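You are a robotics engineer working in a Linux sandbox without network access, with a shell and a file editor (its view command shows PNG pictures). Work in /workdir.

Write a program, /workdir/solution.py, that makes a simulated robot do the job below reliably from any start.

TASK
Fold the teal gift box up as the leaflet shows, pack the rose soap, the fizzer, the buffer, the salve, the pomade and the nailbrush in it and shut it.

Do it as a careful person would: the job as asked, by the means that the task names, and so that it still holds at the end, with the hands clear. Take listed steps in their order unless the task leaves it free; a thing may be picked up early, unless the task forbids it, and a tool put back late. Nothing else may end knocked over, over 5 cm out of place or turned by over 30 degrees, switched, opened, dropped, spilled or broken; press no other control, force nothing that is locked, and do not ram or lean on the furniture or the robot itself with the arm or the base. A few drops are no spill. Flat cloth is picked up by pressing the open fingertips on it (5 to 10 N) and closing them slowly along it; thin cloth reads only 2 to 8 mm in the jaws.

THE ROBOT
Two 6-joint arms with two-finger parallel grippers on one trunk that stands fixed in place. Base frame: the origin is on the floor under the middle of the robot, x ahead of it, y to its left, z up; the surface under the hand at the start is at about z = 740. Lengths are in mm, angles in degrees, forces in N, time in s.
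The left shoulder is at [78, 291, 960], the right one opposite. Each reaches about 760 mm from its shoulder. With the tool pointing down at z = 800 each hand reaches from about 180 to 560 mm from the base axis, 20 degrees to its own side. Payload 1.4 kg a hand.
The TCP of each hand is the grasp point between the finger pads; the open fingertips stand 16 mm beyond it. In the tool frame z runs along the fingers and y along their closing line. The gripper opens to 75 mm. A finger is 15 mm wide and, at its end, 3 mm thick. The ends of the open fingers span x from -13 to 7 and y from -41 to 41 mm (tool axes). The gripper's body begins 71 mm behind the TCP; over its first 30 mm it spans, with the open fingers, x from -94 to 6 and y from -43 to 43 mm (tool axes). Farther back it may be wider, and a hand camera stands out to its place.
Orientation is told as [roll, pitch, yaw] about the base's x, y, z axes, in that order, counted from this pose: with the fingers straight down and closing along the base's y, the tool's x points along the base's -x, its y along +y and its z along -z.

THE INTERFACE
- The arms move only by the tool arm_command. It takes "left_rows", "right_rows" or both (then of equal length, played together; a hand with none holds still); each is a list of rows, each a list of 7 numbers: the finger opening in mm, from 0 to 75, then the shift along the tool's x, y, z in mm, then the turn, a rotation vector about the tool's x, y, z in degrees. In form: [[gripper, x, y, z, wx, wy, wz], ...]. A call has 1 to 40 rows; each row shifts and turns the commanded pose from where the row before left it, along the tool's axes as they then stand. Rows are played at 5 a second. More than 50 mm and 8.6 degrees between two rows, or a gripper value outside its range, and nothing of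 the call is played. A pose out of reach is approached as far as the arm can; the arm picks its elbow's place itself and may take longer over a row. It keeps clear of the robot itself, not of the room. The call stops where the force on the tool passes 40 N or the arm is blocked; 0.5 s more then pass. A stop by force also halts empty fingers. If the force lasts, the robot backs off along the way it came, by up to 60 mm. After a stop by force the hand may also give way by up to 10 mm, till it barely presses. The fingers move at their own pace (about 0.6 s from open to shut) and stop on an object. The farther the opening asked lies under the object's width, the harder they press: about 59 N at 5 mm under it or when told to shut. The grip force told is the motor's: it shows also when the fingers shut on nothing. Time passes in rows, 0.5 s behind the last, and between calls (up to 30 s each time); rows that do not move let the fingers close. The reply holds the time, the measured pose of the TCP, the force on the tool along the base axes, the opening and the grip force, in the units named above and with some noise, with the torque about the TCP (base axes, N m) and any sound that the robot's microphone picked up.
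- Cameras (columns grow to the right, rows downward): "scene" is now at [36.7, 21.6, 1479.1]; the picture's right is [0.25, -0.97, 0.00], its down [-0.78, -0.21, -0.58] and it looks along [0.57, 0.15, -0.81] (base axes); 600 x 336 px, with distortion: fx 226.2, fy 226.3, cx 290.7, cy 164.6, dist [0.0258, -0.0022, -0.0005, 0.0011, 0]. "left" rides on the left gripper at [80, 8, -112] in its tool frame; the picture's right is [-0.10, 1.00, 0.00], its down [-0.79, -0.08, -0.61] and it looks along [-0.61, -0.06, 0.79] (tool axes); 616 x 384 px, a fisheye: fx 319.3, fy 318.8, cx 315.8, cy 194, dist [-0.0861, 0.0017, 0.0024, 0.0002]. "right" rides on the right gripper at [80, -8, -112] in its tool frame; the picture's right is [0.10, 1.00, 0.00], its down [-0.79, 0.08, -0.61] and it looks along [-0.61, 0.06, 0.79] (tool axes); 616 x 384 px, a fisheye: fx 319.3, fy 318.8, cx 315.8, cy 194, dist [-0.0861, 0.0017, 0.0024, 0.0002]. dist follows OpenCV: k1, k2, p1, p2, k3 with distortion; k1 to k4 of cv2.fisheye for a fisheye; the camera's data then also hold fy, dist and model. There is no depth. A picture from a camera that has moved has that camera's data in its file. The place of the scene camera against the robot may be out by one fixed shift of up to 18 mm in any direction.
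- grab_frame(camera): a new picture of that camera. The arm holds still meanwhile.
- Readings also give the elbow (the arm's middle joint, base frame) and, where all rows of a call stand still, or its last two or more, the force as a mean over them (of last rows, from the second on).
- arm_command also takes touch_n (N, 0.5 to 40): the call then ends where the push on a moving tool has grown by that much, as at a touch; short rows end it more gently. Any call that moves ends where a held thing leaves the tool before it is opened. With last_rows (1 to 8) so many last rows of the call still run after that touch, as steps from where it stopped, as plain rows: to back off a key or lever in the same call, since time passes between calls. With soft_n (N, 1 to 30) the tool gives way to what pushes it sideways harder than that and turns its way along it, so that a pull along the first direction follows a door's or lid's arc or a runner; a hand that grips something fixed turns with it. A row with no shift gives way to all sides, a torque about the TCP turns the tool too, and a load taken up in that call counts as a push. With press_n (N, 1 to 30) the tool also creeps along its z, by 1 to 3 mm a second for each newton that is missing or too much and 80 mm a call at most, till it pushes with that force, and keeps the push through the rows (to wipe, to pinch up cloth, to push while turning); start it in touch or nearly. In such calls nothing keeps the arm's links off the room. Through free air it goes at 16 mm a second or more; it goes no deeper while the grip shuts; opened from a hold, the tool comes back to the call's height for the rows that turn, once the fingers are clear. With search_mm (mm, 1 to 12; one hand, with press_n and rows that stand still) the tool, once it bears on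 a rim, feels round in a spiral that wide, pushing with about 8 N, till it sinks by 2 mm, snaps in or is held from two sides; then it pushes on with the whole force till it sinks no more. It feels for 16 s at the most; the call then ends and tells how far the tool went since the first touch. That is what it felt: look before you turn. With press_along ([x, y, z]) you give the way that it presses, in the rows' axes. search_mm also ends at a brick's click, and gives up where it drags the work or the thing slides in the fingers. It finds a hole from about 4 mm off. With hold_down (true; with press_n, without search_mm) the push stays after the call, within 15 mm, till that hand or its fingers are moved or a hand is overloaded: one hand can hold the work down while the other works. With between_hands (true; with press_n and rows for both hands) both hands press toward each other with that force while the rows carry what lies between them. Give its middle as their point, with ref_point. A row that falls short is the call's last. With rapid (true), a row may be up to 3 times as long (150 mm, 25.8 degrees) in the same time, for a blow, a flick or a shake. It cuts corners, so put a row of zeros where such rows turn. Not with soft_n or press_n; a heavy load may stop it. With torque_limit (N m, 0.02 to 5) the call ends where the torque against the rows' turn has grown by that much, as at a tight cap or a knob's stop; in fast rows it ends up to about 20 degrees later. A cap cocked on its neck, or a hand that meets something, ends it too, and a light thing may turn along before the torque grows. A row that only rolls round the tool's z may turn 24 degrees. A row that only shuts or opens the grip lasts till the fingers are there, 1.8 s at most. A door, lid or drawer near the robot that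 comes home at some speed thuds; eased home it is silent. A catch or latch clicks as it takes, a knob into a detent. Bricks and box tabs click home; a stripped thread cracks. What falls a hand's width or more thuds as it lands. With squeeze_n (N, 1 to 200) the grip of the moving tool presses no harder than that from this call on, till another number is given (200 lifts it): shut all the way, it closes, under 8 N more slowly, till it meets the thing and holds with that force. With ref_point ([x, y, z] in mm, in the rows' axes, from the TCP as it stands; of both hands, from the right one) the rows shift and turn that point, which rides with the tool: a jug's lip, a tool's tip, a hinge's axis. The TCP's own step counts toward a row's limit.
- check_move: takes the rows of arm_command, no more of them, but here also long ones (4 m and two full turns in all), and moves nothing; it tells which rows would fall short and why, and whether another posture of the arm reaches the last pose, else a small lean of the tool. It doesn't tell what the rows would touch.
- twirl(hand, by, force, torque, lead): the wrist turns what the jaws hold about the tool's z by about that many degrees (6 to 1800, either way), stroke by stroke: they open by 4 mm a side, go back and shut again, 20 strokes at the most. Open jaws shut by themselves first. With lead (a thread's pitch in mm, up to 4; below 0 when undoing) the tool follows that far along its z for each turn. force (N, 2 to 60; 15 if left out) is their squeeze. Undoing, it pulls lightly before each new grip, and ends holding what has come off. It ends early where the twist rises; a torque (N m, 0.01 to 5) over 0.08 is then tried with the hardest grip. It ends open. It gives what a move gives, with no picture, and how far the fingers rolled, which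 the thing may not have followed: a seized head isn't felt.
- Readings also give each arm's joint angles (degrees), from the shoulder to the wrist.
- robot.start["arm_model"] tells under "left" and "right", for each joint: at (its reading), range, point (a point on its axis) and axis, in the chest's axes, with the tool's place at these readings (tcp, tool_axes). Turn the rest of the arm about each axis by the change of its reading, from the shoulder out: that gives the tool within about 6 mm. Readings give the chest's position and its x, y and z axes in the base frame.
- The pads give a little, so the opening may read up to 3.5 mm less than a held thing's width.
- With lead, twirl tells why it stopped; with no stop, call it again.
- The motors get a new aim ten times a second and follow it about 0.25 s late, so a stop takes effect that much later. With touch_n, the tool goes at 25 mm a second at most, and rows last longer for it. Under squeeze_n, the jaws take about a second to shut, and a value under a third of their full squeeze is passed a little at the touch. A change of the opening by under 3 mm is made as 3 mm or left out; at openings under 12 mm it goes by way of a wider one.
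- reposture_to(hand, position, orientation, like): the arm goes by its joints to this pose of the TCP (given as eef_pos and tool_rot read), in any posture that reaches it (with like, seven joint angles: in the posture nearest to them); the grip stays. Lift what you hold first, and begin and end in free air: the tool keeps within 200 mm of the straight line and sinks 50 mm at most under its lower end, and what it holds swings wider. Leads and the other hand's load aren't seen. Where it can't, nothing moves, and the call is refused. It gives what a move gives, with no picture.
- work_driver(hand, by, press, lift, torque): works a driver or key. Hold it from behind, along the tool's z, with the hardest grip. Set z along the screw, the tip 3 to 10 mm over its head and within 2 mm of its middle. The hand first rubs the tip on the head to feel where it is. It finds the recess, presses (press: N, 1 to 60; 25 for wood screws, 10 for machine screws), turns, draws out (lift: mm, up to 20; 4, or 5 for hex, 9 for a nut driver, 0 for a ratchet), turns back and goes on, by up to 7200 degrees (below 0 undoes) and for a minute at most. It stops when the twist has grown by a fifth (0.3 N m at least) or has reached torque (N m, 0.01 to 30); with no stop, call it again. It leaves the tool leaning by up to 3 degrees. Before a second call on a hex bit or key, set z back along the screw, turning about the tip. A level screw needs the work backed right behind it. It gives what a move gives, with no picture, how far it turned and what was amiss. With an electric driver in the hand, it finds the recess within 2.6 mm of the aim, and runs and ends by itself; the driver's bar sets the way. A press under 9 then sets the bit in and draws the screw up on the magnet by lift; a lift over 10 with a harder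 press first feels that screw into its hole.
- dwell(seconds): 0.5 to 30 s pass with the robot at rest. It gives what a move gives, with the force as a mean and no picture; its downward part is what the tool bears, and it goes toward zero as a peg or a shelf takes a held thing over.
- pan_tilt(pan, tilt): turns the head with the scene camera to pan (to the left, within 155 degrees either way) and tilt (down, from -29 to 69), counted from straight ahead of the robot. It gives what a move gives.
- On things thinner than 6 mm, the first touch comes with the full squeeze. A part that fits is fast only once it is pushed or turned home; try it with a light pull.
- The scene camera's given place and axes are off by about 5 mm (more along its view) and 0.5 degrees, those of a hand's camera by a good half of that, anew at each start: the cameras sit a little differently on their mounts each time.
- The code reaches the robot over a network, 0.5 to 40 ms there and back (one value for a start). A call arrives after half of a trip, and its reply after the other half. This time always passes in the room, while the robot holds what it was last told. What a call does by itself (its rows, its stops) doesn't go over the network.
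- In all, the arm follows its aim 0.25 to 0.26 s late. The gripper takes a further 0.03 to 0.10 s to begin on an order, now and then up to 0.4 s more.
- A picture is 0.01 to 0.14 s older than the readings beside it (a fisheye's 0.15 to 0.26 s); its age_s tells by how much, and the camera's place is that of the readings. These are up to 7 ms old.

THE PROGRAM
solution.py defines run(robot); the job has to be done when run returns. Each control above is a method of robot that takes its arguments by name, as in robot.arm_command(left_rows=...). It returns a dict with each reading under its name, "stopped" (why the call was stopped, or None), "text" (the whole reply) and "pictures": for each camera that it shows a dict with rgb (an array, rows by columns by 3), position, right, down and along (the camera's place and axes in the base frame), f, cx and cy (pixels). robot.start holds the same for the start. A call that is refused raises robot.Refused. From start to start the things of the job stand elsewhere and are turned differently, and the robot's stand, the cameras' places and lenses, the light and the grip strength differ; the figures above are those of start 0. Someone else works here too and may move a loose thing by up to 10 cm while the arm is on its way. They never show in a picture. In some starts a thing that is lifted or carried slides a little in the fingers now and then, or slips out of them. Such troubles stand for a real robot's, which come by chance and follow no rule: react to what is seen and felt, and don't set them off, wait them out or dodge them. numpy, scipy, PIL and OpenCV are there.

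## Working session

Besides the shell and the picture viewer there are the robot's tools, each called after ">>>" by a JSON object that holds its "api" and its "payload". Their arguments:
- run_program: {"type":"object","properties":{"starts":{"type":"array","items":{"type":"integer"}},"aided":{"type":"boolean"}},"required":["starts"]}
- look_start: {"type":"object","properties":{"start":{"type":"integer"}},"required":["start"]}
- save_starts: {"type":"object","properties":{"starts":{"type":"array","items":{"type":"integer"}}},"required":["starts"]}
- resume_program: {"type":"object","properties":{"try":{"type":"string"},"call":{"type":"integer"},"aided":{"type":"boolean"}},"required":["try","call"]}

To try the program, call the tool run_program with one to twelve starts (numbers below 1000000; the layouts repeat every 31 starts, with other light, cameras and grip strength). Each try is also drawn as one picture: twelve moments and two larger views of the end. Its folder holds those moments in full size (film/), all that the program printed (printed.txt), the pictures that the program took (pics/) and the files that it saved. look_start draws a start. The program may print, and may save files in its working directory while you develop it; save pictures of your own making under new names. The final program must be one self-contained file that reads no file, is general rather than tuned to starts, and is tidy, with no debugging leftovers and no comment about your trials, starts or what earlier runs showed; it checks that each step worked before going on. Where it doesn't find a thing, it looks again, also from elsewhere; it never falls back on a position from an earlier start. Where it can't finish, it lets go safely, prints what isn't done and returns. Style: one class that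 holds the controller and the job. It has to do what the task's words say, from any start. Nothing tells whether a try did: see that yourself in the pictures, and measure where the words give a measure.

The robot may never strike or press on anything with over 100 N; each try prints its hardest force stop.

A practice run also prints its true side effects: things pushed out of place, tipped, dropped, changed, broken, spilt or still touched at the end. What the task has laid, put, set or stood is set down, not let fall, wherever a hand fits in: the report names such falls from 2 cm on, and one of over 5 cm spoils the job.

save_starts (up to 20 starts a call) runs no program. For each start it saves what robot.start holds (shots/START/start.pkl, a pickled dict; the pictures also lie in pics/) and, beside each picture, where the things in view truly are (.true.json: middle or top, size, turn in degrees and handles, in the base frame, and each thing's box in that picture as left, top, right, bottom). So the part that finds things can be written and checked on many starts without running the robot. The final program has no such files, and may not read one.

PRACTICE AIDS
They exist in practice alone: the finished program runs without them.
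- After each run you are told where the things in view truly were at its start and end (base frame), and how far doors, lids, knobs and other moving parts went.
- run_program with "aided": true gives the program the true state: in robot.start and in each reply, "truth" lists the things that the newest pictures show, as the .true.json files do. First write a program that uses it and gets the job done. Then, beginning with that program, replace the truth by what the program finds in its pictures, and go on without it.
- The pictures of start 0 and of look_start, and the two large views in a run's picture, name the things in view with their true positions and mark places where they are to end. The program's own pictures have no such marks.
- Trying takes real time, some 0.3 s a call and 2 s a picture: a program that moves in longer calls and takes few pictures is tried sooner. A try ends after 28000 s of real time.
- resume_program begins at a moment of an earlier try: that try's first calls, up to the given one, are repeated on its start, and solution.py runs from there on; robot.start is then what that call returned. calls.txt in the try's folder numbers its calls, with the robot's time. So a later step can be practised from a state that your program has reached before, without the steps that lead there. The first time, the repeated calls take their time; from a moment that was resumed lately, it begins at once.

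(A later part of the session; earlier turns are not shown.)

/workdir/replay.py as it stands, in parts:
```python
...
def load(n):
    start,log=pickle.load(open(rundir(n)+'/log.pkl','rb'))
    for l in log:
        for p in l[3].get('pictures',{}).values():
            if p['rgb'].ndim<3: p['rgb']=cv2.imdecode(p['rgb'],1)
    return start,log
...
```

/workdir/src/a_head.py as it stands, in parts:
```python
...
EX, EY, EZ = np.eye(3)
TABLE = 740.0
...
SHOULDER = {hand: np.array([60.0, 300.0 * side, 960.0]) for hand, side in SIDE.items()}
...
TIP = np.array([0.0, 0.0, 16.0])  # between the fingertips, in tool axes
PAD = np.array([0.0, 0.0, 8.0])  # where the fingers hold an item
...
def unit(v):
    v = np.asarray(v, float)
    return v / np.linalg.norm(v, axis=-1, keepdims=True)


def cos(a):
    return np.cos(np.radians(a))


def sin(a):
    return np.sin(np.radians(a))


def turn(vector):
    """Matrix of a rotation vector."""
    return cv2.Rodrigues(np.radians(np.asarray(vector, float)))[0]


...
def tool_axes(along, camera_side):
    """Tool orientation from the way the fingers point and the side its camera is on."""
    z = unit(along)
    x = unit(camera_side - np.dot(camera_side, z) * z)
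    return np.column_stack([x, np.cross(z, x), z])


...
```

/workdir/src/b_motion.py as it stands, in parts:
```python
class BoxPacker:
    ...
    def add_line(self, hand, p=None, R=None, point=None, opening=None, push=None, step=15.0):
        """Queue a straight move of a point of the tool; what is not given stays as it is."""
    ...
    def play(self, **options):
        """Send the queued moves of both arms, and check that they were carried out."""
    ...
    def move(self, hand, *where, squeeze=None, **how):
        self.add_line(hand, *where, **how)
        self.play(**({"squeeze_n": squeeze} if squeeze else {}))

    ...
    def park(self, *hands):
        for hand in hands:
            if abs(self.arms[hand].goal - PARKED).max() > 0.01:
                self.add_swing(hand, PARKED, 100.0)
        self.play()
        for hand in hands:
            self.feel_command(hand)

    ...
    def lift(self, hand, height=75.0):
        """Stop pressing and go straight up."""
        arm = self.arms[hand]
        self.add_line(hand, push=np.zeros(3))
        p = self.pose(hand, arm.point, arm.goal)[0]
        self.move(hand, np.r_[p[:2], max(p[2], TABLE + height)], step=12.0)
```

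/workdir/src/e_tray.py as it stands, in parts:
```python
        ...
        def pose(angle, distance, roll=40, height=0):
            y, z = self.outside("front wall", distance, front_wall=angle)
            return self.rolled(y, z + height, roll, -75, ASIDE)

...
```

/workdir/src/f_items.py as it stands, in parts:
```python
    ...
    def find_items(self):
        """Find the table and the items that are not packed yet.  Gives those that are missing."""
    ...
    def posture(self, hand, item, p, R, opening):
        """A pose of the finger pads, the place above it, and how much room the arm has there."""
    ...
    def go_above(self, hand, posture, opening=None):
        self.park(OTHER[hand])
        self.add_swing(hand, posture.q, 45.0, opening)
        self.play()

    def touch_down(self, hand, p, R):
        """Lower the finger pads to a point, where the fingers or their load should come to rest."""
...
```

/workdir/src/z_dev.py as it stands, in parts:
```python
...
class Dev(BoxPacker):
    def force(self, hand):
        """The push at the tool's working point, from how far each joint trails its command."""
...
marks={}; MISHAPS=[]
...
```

```bash
cd /workdir && cat src/a_items.py && cat t27.py rk.py && ls; ls tries 2>/dev/null | tail -20
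```

```text
def top_view(view, cells, z):
    """A picture as a map of the plane at height z; rows run along x, columns along y.

    Gives the logarithm of the colours, where the map is teal, and where it is in sight.
    """
    points = np.dstack([cells, np.full(cells.shape[:2], z)])
    pixels = project(view, points)
    seen = np.array([unhidden(view, row) for row in unit(points - view.eye)])
    return np.log(sample(view.rgb, pixels) + 8), sample(view.teal, pixels) > 0.5, seen


def disc(width):
    return cv2.getStructuringElement(cv2.MORPH_ELLIPSE, (width | 1, width | 1))


def grown(mask, by):
    return cv2.dilate(np.uint8(mask), disc(2 * by)) > 0


def wide_parts(mask, width):
    return cv2.morphologyEx(np.uint8(mask), cv2.MORPH_OPEN, disc(width)) > 0


def blurred(image, width):
    return cv2.GaussianBlur(np.float32(image), (0, 0), width)


def front_edge(light, usable):
    """The x of the last straight step in brightness before the table's middle."""
    step = np.ma.masked_array(light[4:] - light[:-4], ~(usable[4:] & usable[:-4]))
    step = step[:110, abs(MAP[0, :, 1]) < 420]
    strength = np.where(step.count(1) > 40, abs(np.ma.median(step, 1)).filled(0), 1.0)
    last = np.flatnonzero(np.r_[True, strength[1:] > 0.1])[-1]
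    first = max(last - 4, 0)
    return MAP[first + strength[first : last + 1].argmax() + 2, 0, 0]


def survey(view):
    """The table's extent and front edge, the leaflet's stand, and small things that stand out."""
    colour, teal, seen = top_view(view, MAP, TABLE)
    soft = blurred(colour, 1.6)
    hue = soft - soft.mean(2, keepdims=True)
    smooth = np.linalg.norm(np.gradient(soft, axis=(0, 1)), axis=(0, 3)) < 0.035
    light = colour.mean(2)
    edge = front_edge(light, seen & ~grown(teal, 3))
    middle = (abs(MAP - [edge + 170, 0]) < [130, 450]).all(2) & seen & ~teal
    plain = seen & smooth & (np.linalg.norm(hue - np.median(hue[middle], 0), axis=2) < 0.07)
    plain &= (MAP[..., 0] > edge) & (abs(light - np.median(light[middle])) < 0.35)
    count, labels = cv2.connectedComponents(np.uint8(wide_parts(plain, 7)), connectivity=4)
    bare = (np.bincount(labels[middle], minlength=count)[labels] > 500) & (labels > 0)
    if not bare.any():
        raise RuntimeError("the table cannot be made out")
    hull = cv2.convexHull(cv2.findNonZero(np.uint8(bare)))
    top = cv2.fillConvexPoly(np.zeros(bare.shape, np.uint8), hull, 1) > 0
    box = grown(grown(wide_parts(teal, 13), 12) & teal, 3)
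    stand = grown(wide_parts(top & seen & ~bare & ~grown(wide_parts(teal, 41), 25), 37), 1)
    known = grown(top, 4) & seen & ~box & ~stand
    ground = blurred(colour * bare[..., None], 10) / (blurred(bare, 10)[..., None] + 1e-9)
    contrast = np.where(known[..., None], np.exp(colour - ground) - 1, 0)
    detail = abs(colour - blurred(colour, 2)).mean(2) * known
    strength = blurred(np.minimum(3 * contrast.std(2) + detail, 0.35), 5)
    peaks = (strength == cv2.dilate(strength, disc(21))) & (strength > 0.07)
    r, g, b = blurred(contrast, 3.6)[peaks].T
    rays = unit(np.column_stack([MAP[peaks], np.full(len(r), TABLE)]) - view.eye)
    return SimpleNamespace(
        room=MAP[::4, ::4][~grown(~top, 14)[::4, ::4]],
        edge=edge,
        stand=MAP[stand & ~np.roll(stand, 1, 0) & (MAP[..., 0] > 520)],
        spots=at_height(view, rays, TABLE + 11)[:, :2],
        looks=np.column_stack([(r + g + b) / 3, r - g, b - g, strength[peaks]]),
    )


def item_outline(item, yaw):
    """Corners of an item's footprint about its middle."""
    if item.round:
        angles = np.arange(0, 360, 15)
        return np.column_stack([cos(angles), sin(angles)]) * item.width / 2
    corners = np.array([(1, 1), (-1, 1), (-1, -1), (1, -1)]) * [item.length, item.width] / 2
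    return corners @ turn(yaw * EZ)[:2, :2].T


def item_distance(item, points):
    """How far points of the table are from an item's footprint."""
    offsets = points[..., :2] - item.spot
    if item.round:
        return np.linalg.norm(offsets, axis=-1) - item.width / 2
    local = offsets @ turn(item.yaw * EZ)[:2, :2]
    return (abs(local) - [item.length / 2, item.width / 2]).max(-1)


def fit_item(view, item, spot, others, edge, boxed):
    """Match an item's silhouette near a spot.  Gives how well it stands out, its place and yaw."""

    def filled(points):
        hull = cv2.convexHull(np.int32((points[:, ::-1] + 60) * 16))
        return cv2.fillConvexPoly(np.zeros((121, 121), np.float32), hull, 1, shift=4)

    for reach in (32, 5):
        cells = spot + np.dstack(np.mgrid[-90:91, -90:91])
        colour, teal, seen = top_view(view, cells, TABLE + item.height)
        known = seen & ~grown(teal, 3) & (cells[..., 0] > edge + 4)
        ground = np.median(colour[known | (known.mean() < (0.4 if boxed else 0.1))], 0)
        for other in others:
            known &= item_distance(other, cells) > 3
        hue = (blurred(colour, 1) - ground).std(2)
        detail = blurred(abs(blurred(colour, 0.7) - blurred(colour, 2.5)).mean(2), 1.5)
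        strength = np.float32(np.minimum(10 * hue + 5 * detail, 1) * known)
        down = item.height / (view.eye[2] - TABLE)
        matches = []
        for yaw in range(0, 1 if item.round else 180, 4):
            corners = item_outline(item, yaw)
            body = filled(np.vstack([corners, corners + (view.eye[:2] - spot - corners) * down]))
            inner, ring = body + filled(corners), grown(body, 6) - body
            score = cv2.filter2D(strength, -1, inner / inner.sum() - ring / ring.sum())
            score[abs(cells - spot).max(2) > reach] = -1
            matches.append((score.max(), cells.reshape(-1, 2)[score.argmax()], yaw))
        score, spot, yaw = max(matches, key=lambda match: match[0])
    return score, spot, yaw

from replay import *
for run_,c,name in (('092_start172',212,'pomade'),('092_start172',227,'pomade'),('091_start141',203,'pomade'),('091_start141',218,'pomade'),('092_start164',185,'pomade'),('092_start164',200,'pomade'),('092_start161',181,'buffer')):
    r=Replay(run_); M=pickle.load(open(rundir(run_)+'/marks.pkl','rb')); d=BoxPacker(r); st=pickle.loads(M[str(c-2)]); st.pop('n'); restore(d,st)
    it=next(i for i in d.items if i.name==name); r.seek(c-1); d.inspect('left',it)
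    out=unit([*(it.spot-SHOULDER['left'][:2]),0]); lat=np.cross(EZ,out); L={l[0]:l for l in r.log}; s=''
    for n in range(c+1,c+8):
        if L[n][1]!='arm_command': break
        d.reading={**d.reading,**L[n][3]}; p=d.pose('left')[0]-[*it.spot,TABLE]
        s+=' | r%d %.0f %.0f %.0f q3=%.0f'%(len(L[n][2].get('left_rows',[])),p@out,p@lat,p[2],d.joints('left')[2])
    print(run_[:3],c,s)
"""rk.py prefix...: what each rake did"""
import glob,pickle,sys,re,numpy as np
from types import SimpleNamespace
for pre in sys.argv[1:]:
  for d in sorted(glob.glob(f'runs/{pre}*')):
    try: tr=open(d+'/trace.txt').read()
    except FileNotFoundError: continue
    R=list(re.finditer(r'RAKE (\w[\w ]*) \[.*?\[(\d+) (.) [^\]]*\](?: z([+-]\d+))?',tr,re.S))
    if not R: continue
    start,log=pickle.load(open(d+'/log.pkl','rb')); L={n:o for n,k,a,o in log}
    for m in R:
        c=int(m[2]); h={'l':'left','r':'right'}[m[3]]; s=''; last=None
        for n in range(c,c+13):
            T=[t for t in L.get(n,{}).get('truth',[]) if t['name']==m[1]]
            if T:
                v=(*map(int,T[0]['centre']),int(T[0]['tilt']))
                if v!=last: s+=' %d:%s'%(n-c,','.join(map(str,v))); last=v
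        o=L[c+3]; from scipy.spatial.transform import Rotation as Ro
        Rm=Ro.from_euler('xyz',o[h+'_tool_rot'],degrees=True).as_matrix()
        print(d[5:].replace('start',''),m[1][:3],c,'z',m[4],'pitch%.0f'%np.degrees(np.arccos(Rm[2,2])),s)
__pycache__
af.py
ai.py
ai2.py
al.py
bak_087
bak_088
bak_089
bak_091
bak_092
build.py
cal31.pkl
cal_by_layout.pkl
calb0.pkl
calb13.pkl
calb31.pkl
calb4.pkl
cals.pkl
cals.py
dev
e0.py
e1.py
e2.py
e3_rise.py
e4.py
e5.py
e6.py
e7.py
ed.py
eg.py
eg2.py
ev.py
evc.py
final.sh
fl.py
flatfit.py
fo.py
fs.py
hg.py
hg2.py
hg3.py
hg4.py
items_data.py
jumps.py
jumps2.py
last.sh
le.py
lib.py
log.pkl
lt.py
mk.sh
mock.py
mont.py
mx.py
pics
r9.py
rc.py
rch.py
replay.py
ri.py
rk.py
runs
shots
sight.pkl
solution.py
src
start0
sub.py
sv.py
t1.py
t10.py
t11.py
t12.py
t13.py
t14.py
t15.py
t16.py
t17.py
t18.py
t19.py
t2.py
t20.py
t21.py
t22.py
t23.py
t24.py
t25.py
t26.py
t27.py
t2b.py
t3.py
t3b.py
t4.py
t5.py
t6.py
t7.py
t8.py
t9.py
tc.py
tr.py
v
v1.py
v2.py
v3.py
vf.py
vl.py
wr.py
x1.py
```

```bash
cd /workdir && python3 rk.py 088 089 091 092 | cut -c1-220; cat src/z_dev.py | head -140
```

```text
088_13 nai 161 z -2 pitch33  0:687,195,750,0 5:689,194,750,0 6:690,194,750,0 7:628,209,750,0
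088_25 nai 174 z +0 pitch51  0:753,376,750,0 6:686,365,750,0 7:685,364,750,0
088_27 pom 153 z +0 pitch45  0:700,76,749,0 5:704,83,749,0
088_27 pom 166 z +0 pitch45  0:704,83,749,0 5:682,95,761,85
088_27 pom 182 z -7 pitch41  0:682,95,761,85 3:683,112,760,43 4:691,110,749,0 5:691,111,749,0
088_27 pom 195 z -0 pitch37  0:691,111,749,0 5:693,111,749,0 7:631,132,749,0
088_29 buf 193 z -0 pitch31  0:558,159,750,0 4:559,159,750,0 6:500,179,750,0
088_9 pom 179 z None pitch63  0:770,147,749,0
088_9 pom 194 z None pitch63  0:770,147,749,0
088_9 pom 209 z None pitch63  0:770,147,749,0
088_9 pom 224 z None pitch63  0:770,147,749,0
088_9 pom 239 z None pitch63  0:770,147,749,0
088_9 pom 254 z None pitch63  0:770,147,749,0
088_9 pom 269 z None pitch63  0:770,147,749,0
089_37 buf 177 z -0 pitch37  0:708,405,750,0 2:709,406,750,0 3:710,406,750,0 4:646,398,750,0
089_40 pom 178 z +1 pitch64  0:770,147,749,0 3:772,147,749,0 4:769,148,749,0 5:703,165,749,0
089_40 pom 191 z -1 pitch40  0:703,165,749,0 4:705,164,749,0 6:636,182,749,0 7:635,182,749,0
089_45 pom 189 z -0 pitch31  0:696,252,749,0 5:699,252,749,0 7:632,262,749,0
091_141 pom 203 z -1 pitch48  0:750,245,749,0 5:751,245,749,0 7:748,245,749,0
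091_141 pom 218 z -1 pitch47  0:748,245,749,0 5:749,246,749,0 7:726,254,761,85
091_141 pom 236 z -16 pitch38  0:726,254,761,85 3:698,254,749,0 5:625,255,749,0
092_161 buf 181 z +1 pitch36  0:708,405,750,0 4:709,406,750,0 5:648,400,750,0 6:647,400,750,0
092_164 pom 185 z +3 pitch67  0:770,147,749,0 5:773,147,749,0 6:772,147,749,0 7:702,163,749,0
092_164 pom 200 z +0 pitch39  0:702,163,749,0 4:705,163,749,0 6:639,180,749,0
092_167 fiz 194 z -3 pitch32  0:679,-433,750,0 3:680,-433,750,0 5:614,-417,750,0
092_172 pom 212 z -3 pitch47  0:750,245,749,0 7:749,245,749,0
092_172 pom 227 z -2 pitch48  0:749,245,749,0 4:696,245,753,168


import pickle, os, sys, time, traceback
np.set_printoptions(precision=1, suppress=True, linewidth=200)
TRUE = {'left side':'near wall','right side':'far wall','wall top':'rim','lid flap':'flap','left lid wing':'near wing','right lid wing':'far wing'}
QUIET=False
class Spy:
    def __init__(s, r, n): s.r=r; s.start=r.start; s.Refused=r.Refused; s.n=n; s.log=[]; s.seen={}; s.new={}; s.things={}
    def __getattr__(s, k):
        def f(**a):
            o=getattr(s.r,k)(**a); s.n+=1; s.log.append((s.n,k,a,{**o,'pictures':{c:{**p,'rgb':cv2.imencode('.jpg',np.uint8(p['rgb']),[1,97,cv2.IMWRITE_JPEG_SAMPLING_FACTOR,cv2.IMWRITE_JPEG_SAMPLING_FACTOR_444])[1]} for c,p in o['pictures'].items()} if k=='grab_frame' else {}}))
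            ex=[l for l in o['text'].split('\n') if not l.startswith(('time','left_','right_','chest','head','left joints','right joints'))]
            if k=='arm_command' and 'left the tool' in o['text']: print('L',end='')
            elif k in('arm_command','dwell') and [l for l in ex if not l.startswith('stops so far')]: print('  !!',s.n,' | '.join(ex)[:260])
            for t in o.get('truth',[]):
                n=t['name'][14:]; n=TRUE.get(n,n).replace('left','near').replace('right','far')
                if 'now' in t and abs(s.seen.get(n,0)-t['now'])>1.4: s.seen[n]=t['now']; s.new[n]='%.0f'%t['now']
                if 'teal' not in t['name'] and 'centre' in t: s.things[t['name']]=t
                if t['name']=='teal gift box':
                    b=np.array([*t['centre'][:2],t['yaw'],t['tilt']])
                    if abs(b-s.seen.get('box',0)).max()>1.5: s.seen['box']=b; s.new['box']='%g,%g,y%g,t%g'%tuple(b)
            return o
        return f
    def news(s):
        o=' '.join(f'{k}={v}' for k,v in s.new.items()); s.new={}; return o
class Dev(BoxPacker):
    def force(self, hand):
        """The push at the tool's working point, from how far each joint trails its command."""
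        arm = self.arms[hand]
        q = self.joints(hand) + arm.bend
        p, R, places, axes = forward_kinematics(hand, q)
        levers = np.cross(axes, p + R @ arm.point - places) / 1000
        lag = np.degrees(levers) / (JOINT_STIFFNESS * JOINT_FRICTION)[:, None]
        return np.linalg.pinv(lag) @ ((inverse_kinematics(hand, *arm.command) - q) / JOINT_FRICTION)

    def play(s, **o):
        hs=[h for h,a in s.arms.items() if a.queue]
        try: super().play(**o)
        finally:
            f=sys._getframe(1)
            while f.f_code.co_name in('move','reach','hover','lift','settle'): f=f.f_back
            for h in hs:
                a=s.arms[h]
                if not QUIET and a.box is not None and f.f_code.co_name not in('park','feel_command','calibrate_arm','slide_blank'):
                    B=a.box[:3,:3].T; r=lambda v:' '.join('%.0f'%x for x in v)
                    if 'roll' in f.f_locals and f.f_code.co_name in('bend_over','pry'):
                        e=B@(s.pose(h,a.point)[0]-s.pose(h,a.point,a.goal)[0]); print('[%.0f g%.0f f%.0f e%s %s]'%(f.f_locals['roll'],s.opening(h),s.reading[h+'_finger_force'],r(e),' '.join(v for k,v in s.robot.new.items() if k!='box')),end=''); s.robot.new={k:v for k,v in s.robot.new.items() if k=='box'}; continue
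                    if f.f_code.co_name in('pinch','pry','bend_over','fold'): continue
                    print(' .',s.robot.n,f.f_code.co_name+('%.0f'%f.f_locals['now'] if 'now' in f.f_locals else ''),h[0],'at',r(s.in_box(h)),'e',r(B@(s.pose(h,a.point)[0]-s.pose(h,a.point,a.goal)[0])),'F',r(B@s.force(h)),'g%.0f/%.0f f%.0f'%(s.opening(h),a.opening,s.reading[h+'_finger_force']),s.robot.news())
    def scan_creases(s,*a):
        s.fit=BoxPacker.scan_creases(*a); return s.fit
    def let_go(s):
        s.mishap(sys.exc_info()[1]); super().let_go()
    def look(s,h,*c,**k):
        s.fit=None; keep(s,str(s.robot.n))
        try: return super().look(h,*c,**k)
        finally:
            f=s.fit
            if f and not QUIET: print(' look',s.robot.n,h[0],'q%.2f'%f.quality,*['%s~%.0f'%(n,f.angles[n])+'(%.0f)'%s.robot.seen.get(n,0) for n in c],s.robot.news())
            elif f and QUIET==1.5 and (c or f.quality<.8): print('',*['%.0f(%.0f)'%(f.angles[n],s.robot.seen.get(n,0)) for n in c],end='' if f.quality>.8 else '@%dq%.2f'%(s.robot.n,f.quality))
    def find_box(s,*a,**k):
        keep(s,str(s.robot.n))
        try: super().find_box(*a,**k); s.off=s.box[:2,3]-s.robot.seen.get('box',s.box[:2,3])[:2]
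        finally: print(' F%.0f,%.0f/%.0f'%(*s.box[:2,3],np.degrees(np.arctan2(s.box[1,0],s.box[0,0])))+('' if s.fit.quality>.85 else '@%dq%.2f'%(s.robot.n,s.fit.quality)),end='')
    def miss(s,i):
        t=s.robot.things.get(i.name)
        if not t: return '%s@%.0f,%.0f/%.0f'%(i.name[:3],*i.spot,i.yaw)
        m=90 if i.length==i.width else 180
        return '%s%+.0f%+.0f'%(i.name[:3],*(i.spot-t['centre'][:2]-s.off))+('' if i.round else '/%.0f'%((i.yaw-t['yaw']+m/2)%m-m/2))+(' TILT%d'%t['tilt'] if t['tilt']>5 else '')
    off=0
    def mishap(s,e): print('\n MISHAP',s.robot.n,str(e)[:90],[(f.name,f.lineno) for f in traceback.extract_tb(e.__traceback__)[1:] if f.name not in('play','reach','move')][-4:]); MISHAPS.append((s.robot.n,[f.name for f in traceback.extract_tb(e.__traceback__) if f.name not in('play','reach','move','look','grip')][-1]+': '+re.sub(r'stopped in row.*limit','force',str(e))[:24]))
    def find_items(s):
        keep(s,str(s.robot.n)); m=super().find_items()
        print(' items',s.robot.n,'edge%.0f'%s.table.edge,*[s.miss(i) if i not in m else i.name+' MISSING' for i in s.items if not i.packed])
        return m
    def inspect(s,h,i):
        keep(s,str(s.robot.n))
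        try: super().inspect(h,i)
        finally:
            if QUIET is not True: print(' [%d %s %.2f'%(s.robot.n,h[0],LAST[0]),s.miss(i),end=']')
    def touch_down(s,h,*a):
        z=super().touch_down(h,*a)
        if QUIET is not True: print(' z%+.0f'%z,end='')
        return z
    def take(s,h,i,p):
        try: super().take(h,i,p)
        finally:
            if QUIET is not True: print(' p%.0f g%.0f/%d f%.0f'%(np.degrees(np.arcsin(-p.take.R[2,0])),s.opening(h),p.span,s.reading[h+'_finger_force']),end='')
    def give(s,*a):
        try: super().give(*a)
        finally:
            if QUIET is not True: print()
    def rake(s,h,i): print(' RAKE',i.name,i.spot); super().rake(h,i)
    def calibrate_arm(s,h):
        ok=super().calibrate_arm(h); s.misfit=LSQ[0]; print(' cal',ok,(len(s.misfit)-21)//6,'%.1f'%np.mean(s.misfit**2),s.arms[h].cal[[3,6]],end=''); return ok
marks={}; MISHAPS=[]
LAST=[0]; fit_item0=fit_item
def fit_item(*a):
    r=fit_item0(*a); LAST[0]=r[0]; return r
LSQ=[np.zeros(21)]; lsq0=least_squares
def least_squares(*a,**k):
    r=lsq0(*a,**k); LSQ[0]=r.fun; return r
NAMES='calibrate clear_table far_wall near_wall ears inner front lid_edges back_wall pack shut'.split()
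def keep(d,name): marks[name]=pickle.dumps({**{k:v for k,v in d.__dict__.items() if k not in('robot','fit','misfit')},'n':d.robot.n,'items':[SimpleNamespace(**vars(i)) for i in d.items]})
def restore(d,st):
    for h,a in st.pop('arms',{}).items(): d.arms[h].__dict__.update(a.__dict__)
    if 'items' in st:
        for i,o in zip(d.items,st.pop('items')):
            i.__dict__.update({k:v for k,v in vars(o).items() if k in('spot','yaw','packed','seat')})
            if i.packed and not hasattr(i,'seat'): i.seat=place(np.linalg.inv(st['box']),[*i.spot,TABLE])
    d.__dict__.update(st)
def run(robot):
    import contextlib
    if 'mock' in vars(type(robot)) or SHOW: return run0(robot)
    with open('trace.txt','w') as f, contextlib.redirect_stdout(f): run0(robot)
    print(*END,'; '.join('%d %s'%m for m in MISHAPS[:8]))
END=[]; SHOW=False; STATES=[]
def run0(robot):
    global STATE,STEPS
    if STATES: STATE,STEPS=min(STATES,key=lambda e:abs(pickle.loads(e[0])['reading']['time']-robot.start['time'])+abs(np.subtract(pickle.loads(e[0])['reading']['left_eef_pos'],robot.start['left_eef_pos'])).sum())
    st=pickle.loads(STATE) if STATE else {'n':0}
    spy=Spy(robot,st.pop('n')); d=Dev(spy); restore(d,st)
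    try:
        S=dict(zip(NAMES,[f for _,f in d.steps()])); names=STEPS or list(S)
        if names[-1].endswith('+'): names=names[:-1]+list(S)[list(S).index(names[-1][:-1]):]
        for name in names:
            print('\n==',name,spy.n,end='')
            keep(d,name)
            r=(d.attempt(name,S[name]) if RETRY else S[name]()) if name in S else getattr(d,name)() if hasattr(d,name) else globals()[name](d)
            assert r is not False,'gave up'
        keep(d,'end'); print('== end',spy.n); END.append('DONE')
    except Exception as e:
        END.append('FAILED in %s %d %r'%(name,spy.n,e)); print('\nFAILED',spy.n,repr(e),[(f.name,f.lineno) for f in traceback.extract_tb(e.__traceback__)[1:]])
    print('mishaps',MISHAPS)
    print('last',{k:(round(v) if k!='box' else v) for k,v in spy.seen.items()})
    if 'mock' not in vars(type(robot)): pickle.dump(marks,open('marks.pkl','wb')); pickle.dump((robot.start,spy.log),open('log.pkl','wb'))
```

```bash
cd /workdir && sed -n 110,260p src/a_head.py; cat mock.py | head -120
```

```text
def place(T, points):
    return np.asarray(points, float) @ T[:3, :3].T + T[:3, 3]


def inverse_kinematics(hand, p, R):
    """Joint angles of the nominal arm for a TCP pose, None if it is too far."""
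    s, x, z = SIDE[hand], R[:, 0], R[:, 2]
    wrist = p - 166.2 * z - 44.0 * x - SHOULDER[hand]
    azimuth = np.arctan2(wrist[1], wrist[0])
    out = np.array([np.cos(azimuth), np.sin(azimuth), 0.0])
    across = np.array([-out[1], out[0], 0.0])
    pitch = np.arctan2(z @ out, z[2]) % (2 * np.pi)
    r = wrist @ out - 73.9 * np.sin(pitch) - 20.0
    h = wrist[2] - 73.9 * np.cos(pitch)
    bend = (r * r + h * h - 264.0**2 - 252.2**2) / (2 * 264.0 * 252.2)
    if abs(bend) > 1:
        return None
    elbow = np.arccos(bend)
    q2 = np.arctan2(r, h) - np.arctan2(252.2 * np.sin(elbow), 264.0 + 252.2 * bend)
    q3 = elbow + np.radians(13.76)
    lean = np.arcsin(np.clip(z @ across, -1, 1))
    link = out * np.sin(pitch) + EZ * np.cos(pitch)
    x0 = out * np.cos(pitch) - EZ * np.sin(pitch)
    y0 = across * np.cos(lean) - link * np.sin(lean)
    roll = np.arctan2(x @ y0, x @ x0)
    return np.degrees([-s * azimuth, q2, q3, pitch - q2 - q3, np.pi / 2 + s * lean, -s * roll])


def forward_kinematics(hand, q):
    """TCP, tool axes, joint places and joint axes of the nominal arm."""
    s = SIDE[hand]
    out = np.array([cos(q[0]), -s * sin(q[0]), 0.0])
    across = np.array([-out[1], out[0], 0.0])
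    pitch = q[1] + q[2] + q[3]
    upper, fore, link, x0 = (
        out * sin(a) + EZ * cos(a) for a in (q[1], q[1] + q[2] - 13.76, pitch, pitch + 90)
    )
    foot = SHOULDER[hand]
    places = np.cumsum([foot, 20.0 * out, 264.0 * upper, 252.2 * fore, 73.9 * link, 0 * out], 0)
    lean = s * (q[4] - 90)
    z = link * cos(lean) + across * sin(lean)
    y0 = across * cos(lean) - link * sin(lean)
    x, y = x0 * cos(q[5]) - s * y0 * sin(q[5]), y0 * cos(q[5]) + s * x0 * sin(q[5])
    axes = np.array([-s * EZ, across, across, across, -s * x0, -s * z])
    return places[4] + 166.2 * z + 44.0 * x, np.column_stack([x, y, z]), places, axes


def joint_errors(hand, q, cal):
    """True minus read joint angles: fixed offsets and the sag under the arm's weight."""
    _, R, places, axes = forward_kinematics(hand, q)
    middles = np.vstack([(places[1:4] + places[2:5]) / 2, places[4] + R @ [10.0, 0.0, 62.0]])
    weights = np.array([1.3, 0.9, 0.45, 1.15]) * 9.81e-3
    errors = cal[:6].copy()
    for j in range(1, 5):
        lever = weights[j - 1 :] @ (middles[j - 1 :] - places[j])
        errors[j] += cal[10 + j] * (lever[0] * axes[j, 1] - lever[1] * axes[j, 0])
    return errors


def true_pose(hand, q, cal):
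    """Calibrated TCP, tool axes and joint places for joint readings."""
    p, R, places, _ = forward_kinematics(hand, q + joint_errors(hand, q, cal))
    tilt = turn([cal[9], cal[10], 0.0])
    T = frame(tilt, places[0] + cal[6:9] - tilt @ places[0])
    return place(T, p), tilt @ R, place(T, places)


def true_joints(hand, p, R, cal):
    """Joint readings that put the real TCP at a pose, None if it is too far."""
    tilt = turn([cal[9], cal[10], 0.0])
    foot = SHOULDER[hand]
    q = inverse_kinematics(hand, tilt.T @ (p - foot - cal[6:9]) + foot, tilt.T @ R)
    return None if q is None else q - joint_errors(hand, q - cal[:6], cal)


def joint_margin(q):
    return -99.0 if q is None else min((q - JOINT_LOW).min(), (JOINT_HIGH - q).min())


def arm_spheres(hand, q, cal, opening):
    """Rows of x, y, z, radius that cover fingers, gripper, camera and arm."""
    s = SIDE[hand]
    spheres = []
    for back in (3, 10, 18, 27, 38, 52, 70):
        radius = 2.5 + 0.15 * back
        for x in np.linspace(9 - radius, radius - 5 - 0.69 * back, 2 if back < 15 else 4):
            y = opening / 2 + radius - 1
            spheres += [(x, y, 16 - back, radius), (x, -y, 16 - back, radius)]
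    for y in np.linspace(-1, 1, 11) * (opening / 2 + 18):
        spheres += [(0, y, -70, 8), (-86, y, -66, 8)]
    spheres += [(x, y, -86, 17) for x in (-79, -56, -32, -9) for y in (-28, 0, 28)]
    spheres += [(-44, 0, z, 32) for z in (-112, -138, -164)]
    spheres += [(x, 8 * s, -127, 9) for x in range(0, 72, 12)] + [(88, 8 * s, -122, 22)]
    spheres = np.array(spheres, float)
    p, R, places = true_pose(hand, q, cal)
    spheres[:, :3] = spheres[:, :3] @ R.T + p
    motor = s * forward_kinematics(hand, q)[3][4]
    links = [(*(places[4] + 50 * motor), 38), (*((places[3] + places[4]) / 2 + 30 * motor), 30)]
    links += [(*c, 40) for c in np.linspace(places[3], places[2], 8)]
    links += [(*c, 50) for c in np.linspace(places[2], places[1], 6)]
    return np.vstack([spheres, links])


def make_panels():
    """The flat blank: each panel's parent, crease, outward direction, length and outline."""

    def mirrored(points):
        return [(-x, y) for x, y in points[::-1]]

    def panel(parent, crease, outward, outline):
        outline = np.array(outline, float)
        return SimpleNamespace(
            parent=parent,
            crease=np.array([*crease, CARD / 2]),
            outward=np.array([*outward, 0.0]),
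            length=((outline - crease) @ outward).max(),
            outline=outline,
        )

    middle = {
        "floor": (None, 0.0, 1, [(96.5, -81.6), (96.5, 81.6)]),
        "front wall": ("floor", -81.6, -1, [(97.7, -130.7), (97.7, -81.6)]),
        "rim": ("front wall", -130.7, -1, [(94, -137.3), (94, -130.7)]),
        "inner wall": ("rim", -137.3, -1, [(91, -183.3), (94, -137.3)]),
        "back wall": ("floor", 81.6, 1, [(95.5, 81.6), (95.5, 130.6)]),
        "lid": ("back wall", 130.6, 1, [(92, 130.6), (92, 283.7)]),
        "flap": ("lid", 283.7, 1, [(87, 283.7), (75, 324.7)]),
    }
    panels = {
        name: panel(parent, (0, y), (0, way), half + mirrored(half))
        for name, (parent, y, way, half) in middle.items()
    }
    wall = [(96.5, -78), (145.6, -78), (145.6, 78), (96.5, 78)]
    front_ear = [(99, -78), (99, -137.5), (133, -137.5), (144, -119), (144, -78)]
    back_ear = [(99, 78), (144, 78), (144, 117), (133, 134.5), (99, 134.5)]
    wing = [(92, 137.5), (100, 139.5), (108, 144), (117.5, 154.5), (133, 181), (133, 261)]
    for side, s, shape in (("near", -1, mirrored), ("far", 1, list)):
        name = side + " wall"
        panels[name] = panel("floor", (96.5 * s, 0), (s, 0), shape(wall))
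        panels[side + " front ear"] = panel(name, (121 * s, -78), (0, -1), shape(front_ear))
        panels[side + " back ear"] = panel(name, (121 * s, 78), (0, 1), shape(back_ear))
        panels[side + " wing"] = panel("lid", (92 * s, 221), (s, 0), shape(wing + [(92, 276.5)]))
    return panels


PANELS = make_panels()
CREASES = list(PANELS)[1:]
EARS = [name for name in CREASES if name.endswith(" ear")]
TRAY = ["front wall", "rim", "inner wall", "near wall", "far wall"]
"""kinematic dry run of solution.py; vision is stubbed"""
import sys,io,contextlib,pickle,numpy as np
g={}; exec(compile(open(__import__('os').environ.get('SOL','solution.py')).read(),'solution.py','exec'),g); globals().update({k:v for k,v in g.items() if not k.startswith('__')})
import lib
ST=int(sys.argv[1]) if len(sys.argv)>1 else 31
JOINT_STIFFNESS[:]=1e9; JOINT_FRICTION[:]=1e-6
R0=np.diag([-1.,1,-1]); D=[]; msgs=[]
FUN='fold fold_ear raise_front_wall roll_in lock_tabs square_rim take_tray tuck_back_ears raise_back_wall bring_lid_over tuck_flap give slide_blank'.split(); WORST={}
exec(os.environ.get('X',''),g)
class Mock:
    mock=True
    class Refused(Exception): pass
    def __init__(s):
        s.start=pickle.loads(STATE)['reading'] if STATE else lib.start(ST); s.L={**s.start,'text':'time','truth':[],'stopped':None}
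        s.T={h:(np.array(s.L[h+'_eef_pos']),lib.rpy(*s.L[h+'_tool_rot'])) for h in SIDE}; s.n=0
    def arm_command(s,left_rows=None,right_rows=None,**k):
        rows={h:r for h,r in (('left',left_rows),('right',right_rows)) if r}; w={}; d=D[0]; s.n+=1
        for i in range(len(left_rows or right_rows)):
            for h,r in rows.items():
                r=r[i]; assert np.linalg.norm(r[1:4])<50 and np.linalg.norm(r[4:])<8.6,r
                p,R=s.T[h]; p=p+R@r[1:4]; R=R@turn(r[4:]); s.T[h]=p,R; q=inverse_kinematics(h,p,R)
                s.L.update({h+'_eef_pos':list(p),h+'_tool_rot':list(lib.to_rpy(R)),h+'_joint angles':list(np.insert(q,2,0)),h+'_opening':r[0]})
                if joint_margin(q)<3: w[h+' q']=q.round()
                f=sys._getframe(); key=None
                while f and not key:
                    if f.f_code.co_name in FUN: key=f.f_code.co_name+(':'+f.f_locals.get('name',f.f_locals.get('station','')) if f.f_code.co_name in('fold','fold_ear') else '')
                    f=f.f_back
                if key and joint_margin(q)<WORST.get(key,(99,))[0]: WORST[key]=joint_margin(q),int(np.argmin(np.minimum(q-JOINT_LOW,JOINT_HIGH-q)))+1
            B={h:arm_spheres(h,inverse_kinematics(h,*s.T[h]),d.arms[h].cal,s.L[h+'_opening']) for h in SIDE}
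            a,b=B['left'],B['right']; m=(np.linalg.norm(a[:,None,:3]-b[:,:3],axis=2)-a[:,3:]-b[:,3]).min()
            if m<20: w['hands']=round(min(w.get('hands',99),m))
            for h in rows:
                C=B[h]; z=(C[56:,2]-C[56:,3]).min()-740
                if z<22: w[h+' table']=round(min(z,w.get(h+' table',99)))
                C=C[:-6]; z=(np.hypot(np.maximum(C[:,0]-160-d.arms[h].cal[6],0),np.maximum(C[:,2]-893,0))-C[:,3]).min()
                if z<15: w[h+' deck']=round(min(z,w.get(h+' deck',99)))
                fr=panel_frames(d.box,d.angles); T=np.array(list(fr.values()))[EDGES.owners]; Pp=np.einsum('nij,nj->ni',T[:,:3,:3],EDGES.points)+T[:,:3,3]
                Cc=B[h][16:]; dd=np.linalg.norm(Cc[:,None,:3]-Pp,axis=2)-Cc[:,3:]; z=dd.min()
                if z<2 and z<w.get(h+' box',(99,))[0]: i_,j_=np.unravel_index(dd.argmin(),dd.shape); w[h+' box']=(round(z),int(i_+16),list(PANELS)[EDGES.owners[j_]])
                z=(C[:,0]+C[:,3]).max()
                if z>620 and abs(C[0,1])<150: w[h+' xmax']=round(max(z,w.get(h+' xmax',0)))
            s.L['time']+=.2
        if w:
            f=sys._getframe(); ln=[]
            while f:
                if f.f_code.co_filename=='solution.py' and f.f_code.co_name not in('f','play','run','move','reach'): ln.append(f'{f.f_code.co_name}:{f.f_lineno}'+(' '+f.f_locals['name'] if 'name' in f.f_locals else ''))
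                f=f.f_back
            ln=[x for x in ln if not x.startswith(('touch','go_ab','hover','grip'))]; key=(tuple(w),ln[0].split(':')[0])
            if key!=getattr(s,'key',0) and not (key[1] in('pry','pinch','bend_over','take_tray','leave_tray','tuck_back_ears','raise_front_wall','bring_lid_over') and all(k.endswith(('box',' q')) for k in w)): msgs.append(f'c{s.n} {w} {ln[:2]}'.replace('array','').replace("'",''))
            s.key=key
        return dict(s.L)
    def dwell(s,**k):
        n=sys._getframe(3).f_code.co_name
        return {**s.L,**({D[0].front_hand+'_opening':9} if n=='roll_in' else {'text':'time click'})}
    pan_tilt=dwell
def init(s,r):
    BoxPacker.__init__(s,r); D.append(s)
def add_row(s,h):
    if not hasattr(s,'synced'):
        s.synced=1
        for k,a in s.arms.items(): m.T[k]=a.command=forward_kinematics(k,a.goal)[:2]
    BoxPacker.add_row(s,h)
def look(s,h,*c,**k):
    s.arms[h].box=s.box; f=sys._getframe(1)
    if f.f_code.co_name=='fold' and 'reached' in f.f_locals: s.angles[c[0]]=.66*(f.f_locals['plan'].goal-14)
    if f.f_code.co_name=='tuck_back_ears': s.angles[c[0]]+=9
def find_box(s,yaws=(),changed=()):
    s.park(*SIDE)
    if len(yaws)>20: o,y=lib.boxpose(lib.truth(ST)); s.box=frame(turn(y*EZ),o)
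def cal(s,h):
    s.arms[h].cal=pickle.load(open('cal_by_layout.pkl','rb')).get(ST%31,{h:CAL_MEAN})[h]
    for q in s.viewpoints(h,12): s.add_swing(h,q); s.play()
    s.park(h); return True
EDGE=[235,285,280,270,215,224,337,275,205,342,285,239,285,200,270,330,290,280,335,295,234,215,285,207,270,287,250,229,340,207,207]
def find_items(s):
    s.park(*SIDE)
    if s.table is None:
        T={**lib.truth(ST%31+31 if ST%31<9 else ST),**lib.truth(ST)}; T.setdefault('pomade',{'centre':[750,245],'yaw':0}); e=EDGE[ST%31]; y=lib.boxpose(T)[0][1]
        room=MAP[::4,::4].reshape(-1,2)
        s.table=SimpleNamespace(edge=e,room=room[(room[:,0]>e+43)&(abs(room[:,1]-y)<590)],stand=np.array([[e+400,y+k] for k in range(-150,100,5) if all(abs(T[i.name]['centre'][1]-y-k)>90 or T[i.name]['centre'][0]<e+350 for i in s.items)]+[[900,0]],float))
        for i in s.items: i.spot,i.yaw=np.array(T[i.name]['centre'][:2],float),T[i.name]['yaw']
    return []
def fetch(s,h,i,spot,yaw=None):
    p=BoxPacker.fetch(s,h,i,spot,yaw)
    if p: print('#',i.name[:3],h[0],i.spot.astype(int),'>',spot.astype(int),'p%.0f'%np.degrees(np.arcsin(-p.take.R[2,0])),'X' if p.span>i.width else '','r%.0f/%.0f'%(p.take.room,p.give.room),end='')
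    return p
def rake(s,h,i): print('# RAKE',i.name[:3],end=''); BoxPacker.rake(s,h,i)
Dev.find_items=find_items; Dev.inspect=Dev.check_hold=lambda *a:None; Dev.fetch=fetch; Dev.rake=rake
Dev.in_box=lambda s,h:BoxPacker.in_box(s,h)*(sys._getframe(1).f_code.co_name!='roll_in')
Dev.snap=lambda s,c:None; Dev.__init__=init; Dev.look=look; Dev.find_box=find_box; Dev.calibrate_arm=cal; Dev.add_row=add_row
m=Mock(); out=io.StringIO()
with contextlib.redirect_stdout(out): run(m)
print('\n'.join([l for l in out.getvalue().split('\n') if 'FAIL' in l or '#' in l]+msgs[:int(os.environ.get('N',12))])); print(*['%s %.0f/q%d,'%(k,*v) for k,v in WORST.items() if v[0]<float(os.environ.get('W',0))],'calls',m.n,'time',round(m.L['time']),'warnings',len(msgs))
```

```bash
cd /workdir && cat build.py; sed -n '/== clear_table/,$p' runs/092_start172/trace.txt | cut -c1-260 | head -20; sed -n 200,216p runs/092_start172/calls.txt | cut -c1-120
```

```text
"""build.py [run:mark:steps,comma ...] [extra.py]  -> dev solution.py"""
import sys,glob,pickle,os
src=''.join(open(f).read() for f in sorted(glob.glob('src/[a-x]*.py')))+open('src/z_dev.py').read()
S=[];extra=''
for a in sys.argv[1:]:
    if a.endswith('.py'): extra=open(a).read(); continue
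    d,m,steps=a.split(':'); d=sorted(glob.glob(f'runs/{d}*'))[0]; st=pickle.load(open(d+'/marks.pkl','rb'))[m]; print('resume',os.path.basename(d),'call',pickle.loads(st)['n'])
    S.append((st,steps.split(',')))
src+=f"\nRETRY={os.environ.get('RETRY','1')!='0'}\nSTEPS={S[0][1] if S else None}\n{extra}\nSTATE={S[0][0] if S else None!r}\nSTATES={S if len(S)>1 else []!r}\n"
open('solution.py','w').write(src)
== clear_table 89 items 92 edge270 ros-1+1/-2 fiz+0+1/2 sal+1-0 pom-1-1 buf+1+1/-1 nai-0-1/-2
 [95 l 0.73 nai+2-0/2] z-3 p-4 g27/28 f12 z-0 [118 l 0.77 nai+2-2/-2]
 items 122 edge270 ros-1+1/-2 fiz+0+1/2 sal+1-0 pom-1-1 buf+1+1/-1 nai-2-1/2
 [125 l 0.70 buf+1-1/-1] z-3 p8 g24/24 f12 z-1 [147 l 0.68 buf+2-1/0]
 items 151 edge270 ros-1+1/-2 fiz+0+1/2 sal+1+1 pom-1-1 buf+1+1/0 nai-2-2/2
 [154 r 0.62 sal+1+2] z-1 p8 g35/36 f14 z+6 [175 r 0.61 sal+2+2]
 items 179 edge270 ros-1+2/-2 fiz+0+1/2 sal+0+1 pom-1-1 buf+1+1/0 nai-2-2/2
 [182 r 0.71 fiz-1+2/0] z+1 p20 g36/36 f12 z+7 [205 r 0.76 fiz-2+2/-1]
 items 209 edge270 ros-1+1/-2 fiz-2+1/-1 sal+0-0 pom-1-1 buf+1+1/0 nai-2-1/2
 RAKE pomade [740.6 247.7]
 [212 l 0.79 pom+1-5] z-3 items 224 edge270 ros-1+1/-2 fiz-1+0/-1 sal+1-0 pom-0-1 buf+1+1/0 nai-2-1/2
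 RAKE pomade [740.6 247.7]
 [227 l 0.78 pom+1-4] z-2 items 248 edge270 ros-1+1/-2 fiz-2+1/-1 sal+0-0 pomade MISSING buf+1+1/0 nai-2-2/2
Could not clear_table: the pomade cannot be found

 MISHAP 248 the pomade cannot be found [('clear_table', 1936)]
 F452,-55/-9 items 271 edge270 ros-1+2/-2 fiz-2+1/-1 sal+1+0 pomade MISSING buf+1+1/0 nai-3-2/2
Could not clear_table: the pomade cannot be found

 MISHAP 271 the pomade cannot be found [('clear_table', 1936)]
200 353.4 s arm_command
201 354.4 s arm_command
202 356.3 s arm_command
203 357.4 s arm_command
204 358.4 s dwell
205 358.5 s grab_frame
206 364.0 s arm_command
207 365.1 s pan_tilt
208 366.1 s dwell
209 366.1 s grab_frame
210 374.1 s arm_command
211 375.1 s dwell
212 375.2 s grab_frame
213 376.8 s arm_command
214 377.7 s arm_command
215 378.5 s arm_command
216 379.2 s arm_command
```

```bash
cd /workdir && cat > x2.py <<'EOF'
def rake_test(s):
    global QUIET
    hand='left'; item=next(i for i in s.items if i.name=='pomade')
    s.find_items()
    def true(): return np.array(s.robot.things['pomade']['centre'],float)
    def one(pitch,sg,beyond,push=4,drag=16,roll=0):
        out = unit([*(item.spot - SHOULDER[hand][:2]), 0.0])
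        R = tool_axes(out * sin(pitch) - EZ * cos(pitch), sg*np.cross(EZ,out))
        R = R@turn(roll*EZ)
        p = [*item.spot, TABLE + 22] + beyond * out - R @ (TIP - PAD)
        po = s.posture(hand, item, p, R, 0.0)
        d=np.linalg.norm(item.spot-SHOULDER[hand][:2])
        if po.room<=0: print('T',pitch,sg,beyond,roll,'d%.0f'%d,'no room'); return
        s.go_above(hand,po,0.0); t0=true()
        z=s.touch_down(hand,po.p,po.R); p=po.p+z*EZ
        s.add_line(hand,push=-push*EZ); s.play(); t1=true(); f1=s.pose(hand)[0]
        s.move(hand,p-drag*out,push=-push*EZ-2*out,step=4.0); f2=s.pose(hand)[0]; F=s.force(hand)
        s.lift(hand,60); t2=true()
        print('T',pitch,sg,beyond,roll,'push',push,'d%.0f'%d,'z%.0f'%(f1[2]-TABLE),'finger %.0f'%((f2-f1)@out),'tin %.0f %.0f'%((t1-t0)@out,(t2-t1)@out),'F %.1f %.1f'%(F@out,F[2]),'tilt',s.robot.things['pomade']['tilt'])
        item.spot=item.spot+(t2-t0)[:2]
    QUIET=True
    for sg in (1,-1):
        for a in ((48,8),(52,8),(56,8),(60,8),(66,8)): one(a[0],sg,a[1],drag=10)
        one(48,sg,8,push=9,drag=10)
        one(56,sg,27,drag=10)
    for sg in (1,-1):
        for a in ((48,27),(48,8),(44,8),(40,8),(36,8)): one(a[0],sg,a[1],drag=10)
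    s.park(hand)
SHOW=True
EOF
python3 - <<'EOF'
import pickle
print(list(pickle.load(open('/workdir/runs/092_start172/marks.pkl','rb')))[:24])
EOF
python3 build.py 092_start172:205:rake_test x2.py
```

```text
['calibrate', '0', '46', '86', 'clear_table', '89', '93', '116', '118', '123', '145', '147', '152', '173', '175', '180', '203', '205', '210', '220', '225', '232', '253', '256']
resume 092_start172 call 205
```

>>> {"api": "resume_program", "payload": {"try": "092_start172", "call": 205, "aided": true}}

```text
start 172: the program ran to its end; ended at 646 s after 193 calls; force stops 0; side effects: none; picture: runs/093_start172/film.png
truly, at the start (base frame, mm): teal gift box middle [460.0, -58.0, 741.0], turned -9.0 degrees; rose soap middle [344.0, -332.0, 750.0], turned 90.0 degrees; teal gift box inside top [460.0, -56.0, 743.0], turned -9.0 degrees; fizzer middle [609.0, -259.0, 750.0], turned 14.0 degrees; buffer middle [435.0, 316.0, 750.0], turned -31.0 degrees; salve middle [548.0, -398.0, 749.0], turned -157.0 degrees; pomade middle [750.0, 245.0, 749.0], turned -99.0 degrees; nailbrush middle [309.0, 229.0, 750.0], turned 114.0 degrees; teal gift box left back ear middle [357.0, 65.0, 741.0], turned to 0.0 degrees (shut 90.0, open 0.0); teal gift box left lid wing middle [383.0, 167.0, 741.0], turned to 0.0 degrees (shut 90.0, open 0.0); teal gift box left side middle [340.0, -39.0, 741.0], turned to 0.0 degrees (shut 90.0, open 0.0); teal gift box back wall middle [477.0, 47.0, 741.0], turned to -0.0 degrees (shut 90.0, open 0.0); teal gift box lid middle [492.0, 147.0, 741.0], turned to 0.0 degrees (shut 90.0, open 0.0); teal gift box lid flap middle [507.0, 242.0, 741.0], turned to 0.0 degrees (shut 90.0, open 0.0); teal gift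 box left front ear middle [324.0, -145.0, 741.0], turned to -0.0 degrees (shut 90.0, open 0.0); teal gift box right back ear middle [596.0, 28.0, 741.0], turned to 0.0 degrees (shut 90.0, open 0.0)
truly, at the end (base frame, mm): teal gift box middle [449.0, -67.0, 742.0], turned -1.0 degrees; rose soap middle [344.0, -332.0, 750.0], turned 90.0 degrees; teal gift box inside top [449.0, -65.0, 743.0], turned -1.0 degrees; fizzer middle [456.0, -295.0, 750.0], turned 1.0 degrees; buffer middle [458.0, 378.0, 750.0], turned 0.0 degrees; salve middle [534.0, -305.0, 749.0], turned -155.0 degrees; pomade middle [551.0, 261.0, 749.0], turned -98.0 degrees; nailbrush middle [535.0, 347.0, 750.0], turned 90.0 degrees; teal gift box lid flap middle [455.0, 237.0, 741.0], turned to -0.0 degrees (shut 90.0, open 0.0); teal gift box inner wall middle [445.0, -229.0, 742.0], turned to -0.0 degrees (shut 90.0, open 0.0); teal gift box left front ear middle [325.0, -172.0, 742.0], turned to 0.0 degrees (shut 90.0, open 0.0); teal gift box wall top middle [446.0, -201.0, 742.0], turned to -0.0 degrees (shut 90.0, open 0.0); teal gift box left lid wing middle [343.0, 146.0, 741.0], turned to 0.0 degrees (shut 90.0, open 0.0)
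truly, parts that move: teal gift box left back ear turns from 90 (shut) to 0 (open) degrees: 0 at the start, 0 to 0 on the way, 0 at the end; teal gift box left lid wing turns from 90 (shut) to 0 (open) degrees: 0 at the start, 0 to 0 on the way, 0 at the end; teal gift box left side turns from 90 (shut) to 0 (open) degrees: 0 at the start, 0 to 0 on the way, 0 at the end; teal gift box back wall turns from 90 (shut) to 0 (open) degrees: -0 at the start, -0 to -0 on the way, -0 at the end; teal gift box lid turns from 90 (shut) to 0 (open) degrees: 0 at the start, 0 to 0 on the way, 0 at the end; teal gift box lid flap turns from 90 (shut) to 0 (open) degrees: 0 at the start, 0 to 0 on the way, -0 at the end; teal gift box left front ear turns from 90 (shut) to 0 (open) degrees: -0 at the start, -0 to -0 on the way, 0 at the end; teal gift box right back ear turns from 90 (shut) to 0 (open) degrees: 0 at the start, 0 to 0 on the way, 0 at the end

== rake_test 205 items 209 edge270 ros-1+1/-2 fiz-2+1/-1 sal+0-0 pom-1-1 buf+1+1/0 nai-2-2/2
T 48 1 8 0 push 4 d683 z21 finger -7 tin 0 -8 F -4.4 -2.1 tilt 0
T 52 1 8 0 push 4 d675 z21 finger -10 tin 1 -10 F -5.4 -1.5 tilt 0
T 56 1 8 0 push 4 d665 z21 finger -9 tin 1 -9 F -5.9 -1.4 tilt 0
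T 60 1 8 0 push 4 d657 z21 finger -10 tin 2 -10 F -6.8 -1.5 tilt 0
T 66 1 8 0 push 4 d649 z22 finger -10 tin 2 -11 F -7.0 -1.7 tilt 0
T 48 1 8 0 push 9 d640 z20 finger -11 tin 0 -11 F -4.4 -7.0 tilt 0
T 56 1 27 0 push 4 d629 z21 finger -10 tin 2 -11 F -5.6 -1.8 tilt 0
T 48 -1 8 0 push 4 d620 z21 finger -9 tin 0 -10 F -4.1 -2.3 tilt 0
T 52 -1 8 0 push 4 d610 z21 finger -11 tin 0 -11 F -3.3 -2.4 tilt 0
T 56 -1 8 0 push 4 d599 z21 finger -10 tin 3 -11 F -4.1 -2.7 tilt 0
T 60 -1 8 0 push 4 d591 z22 finger -12 tin 2 -12 F -4.2 -2.5 tilt 0
T 66 -1 8 0 push 4 d581 z22 finger -12 tin 3 -12 F -3.0 -3.5 tilt 0
T 48 -1 8 0 push 9 d572 z21 finger -11 tin 0 -11 F -3.4 -7.7 tilt 0
T 56 -1 27 0 push 4 d561 z20 finger -12 tin 2 -13 F -3.4 -2.9 tilt 0
T 48 1 27 0 push 4 d550 z19 finger -11 tin 2 -11 F -5.8 -0.5 tilt 0
T 48 1 8 0 push 4 d541 z21 finger -13 tin 0 -4 F -5.8 -0.5 tilt 0
T 44 1 8 0 push 4 d537 z21 finger -11 tin 3 -11 F -5.4 -0.7 tilt 0
T 40 1 8 0 push 4 d529 z21 finger -11 tin 2 -10 F -5.3 -0.8 tilt 0
T 36 1 8 0 push 4 d521 z20 finger -10 tin 4 -10 F -3.8 -1.8 tilt 0
T 48 -1 27 0 push 4 d515 z19 finger -9 tin 1 -11 F -4.6 -1.5 tilt 0
T 48 -1 8 0 push 4 d505 z21 finger -12 tin 0 0 F -4.5 -2.0 tilt 0
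T 44 -1 8 0 push 4 d505 z21 finger -13 tin 5 -13 F -4.4 -2.0 tilt 0
T 40 -1 8 0 push 4 d497 z21 finger -11 tin 3 -10 F -3.3 -3.0 tilt 0
T 36 -1 8 0 push 4 d490 z21 finger -10 tin 3 -10 F -2.8 -2.5 tilt 0
== end 398
mishaps []
last {'box': array([450., -66.,  -2.,   0.])}
```

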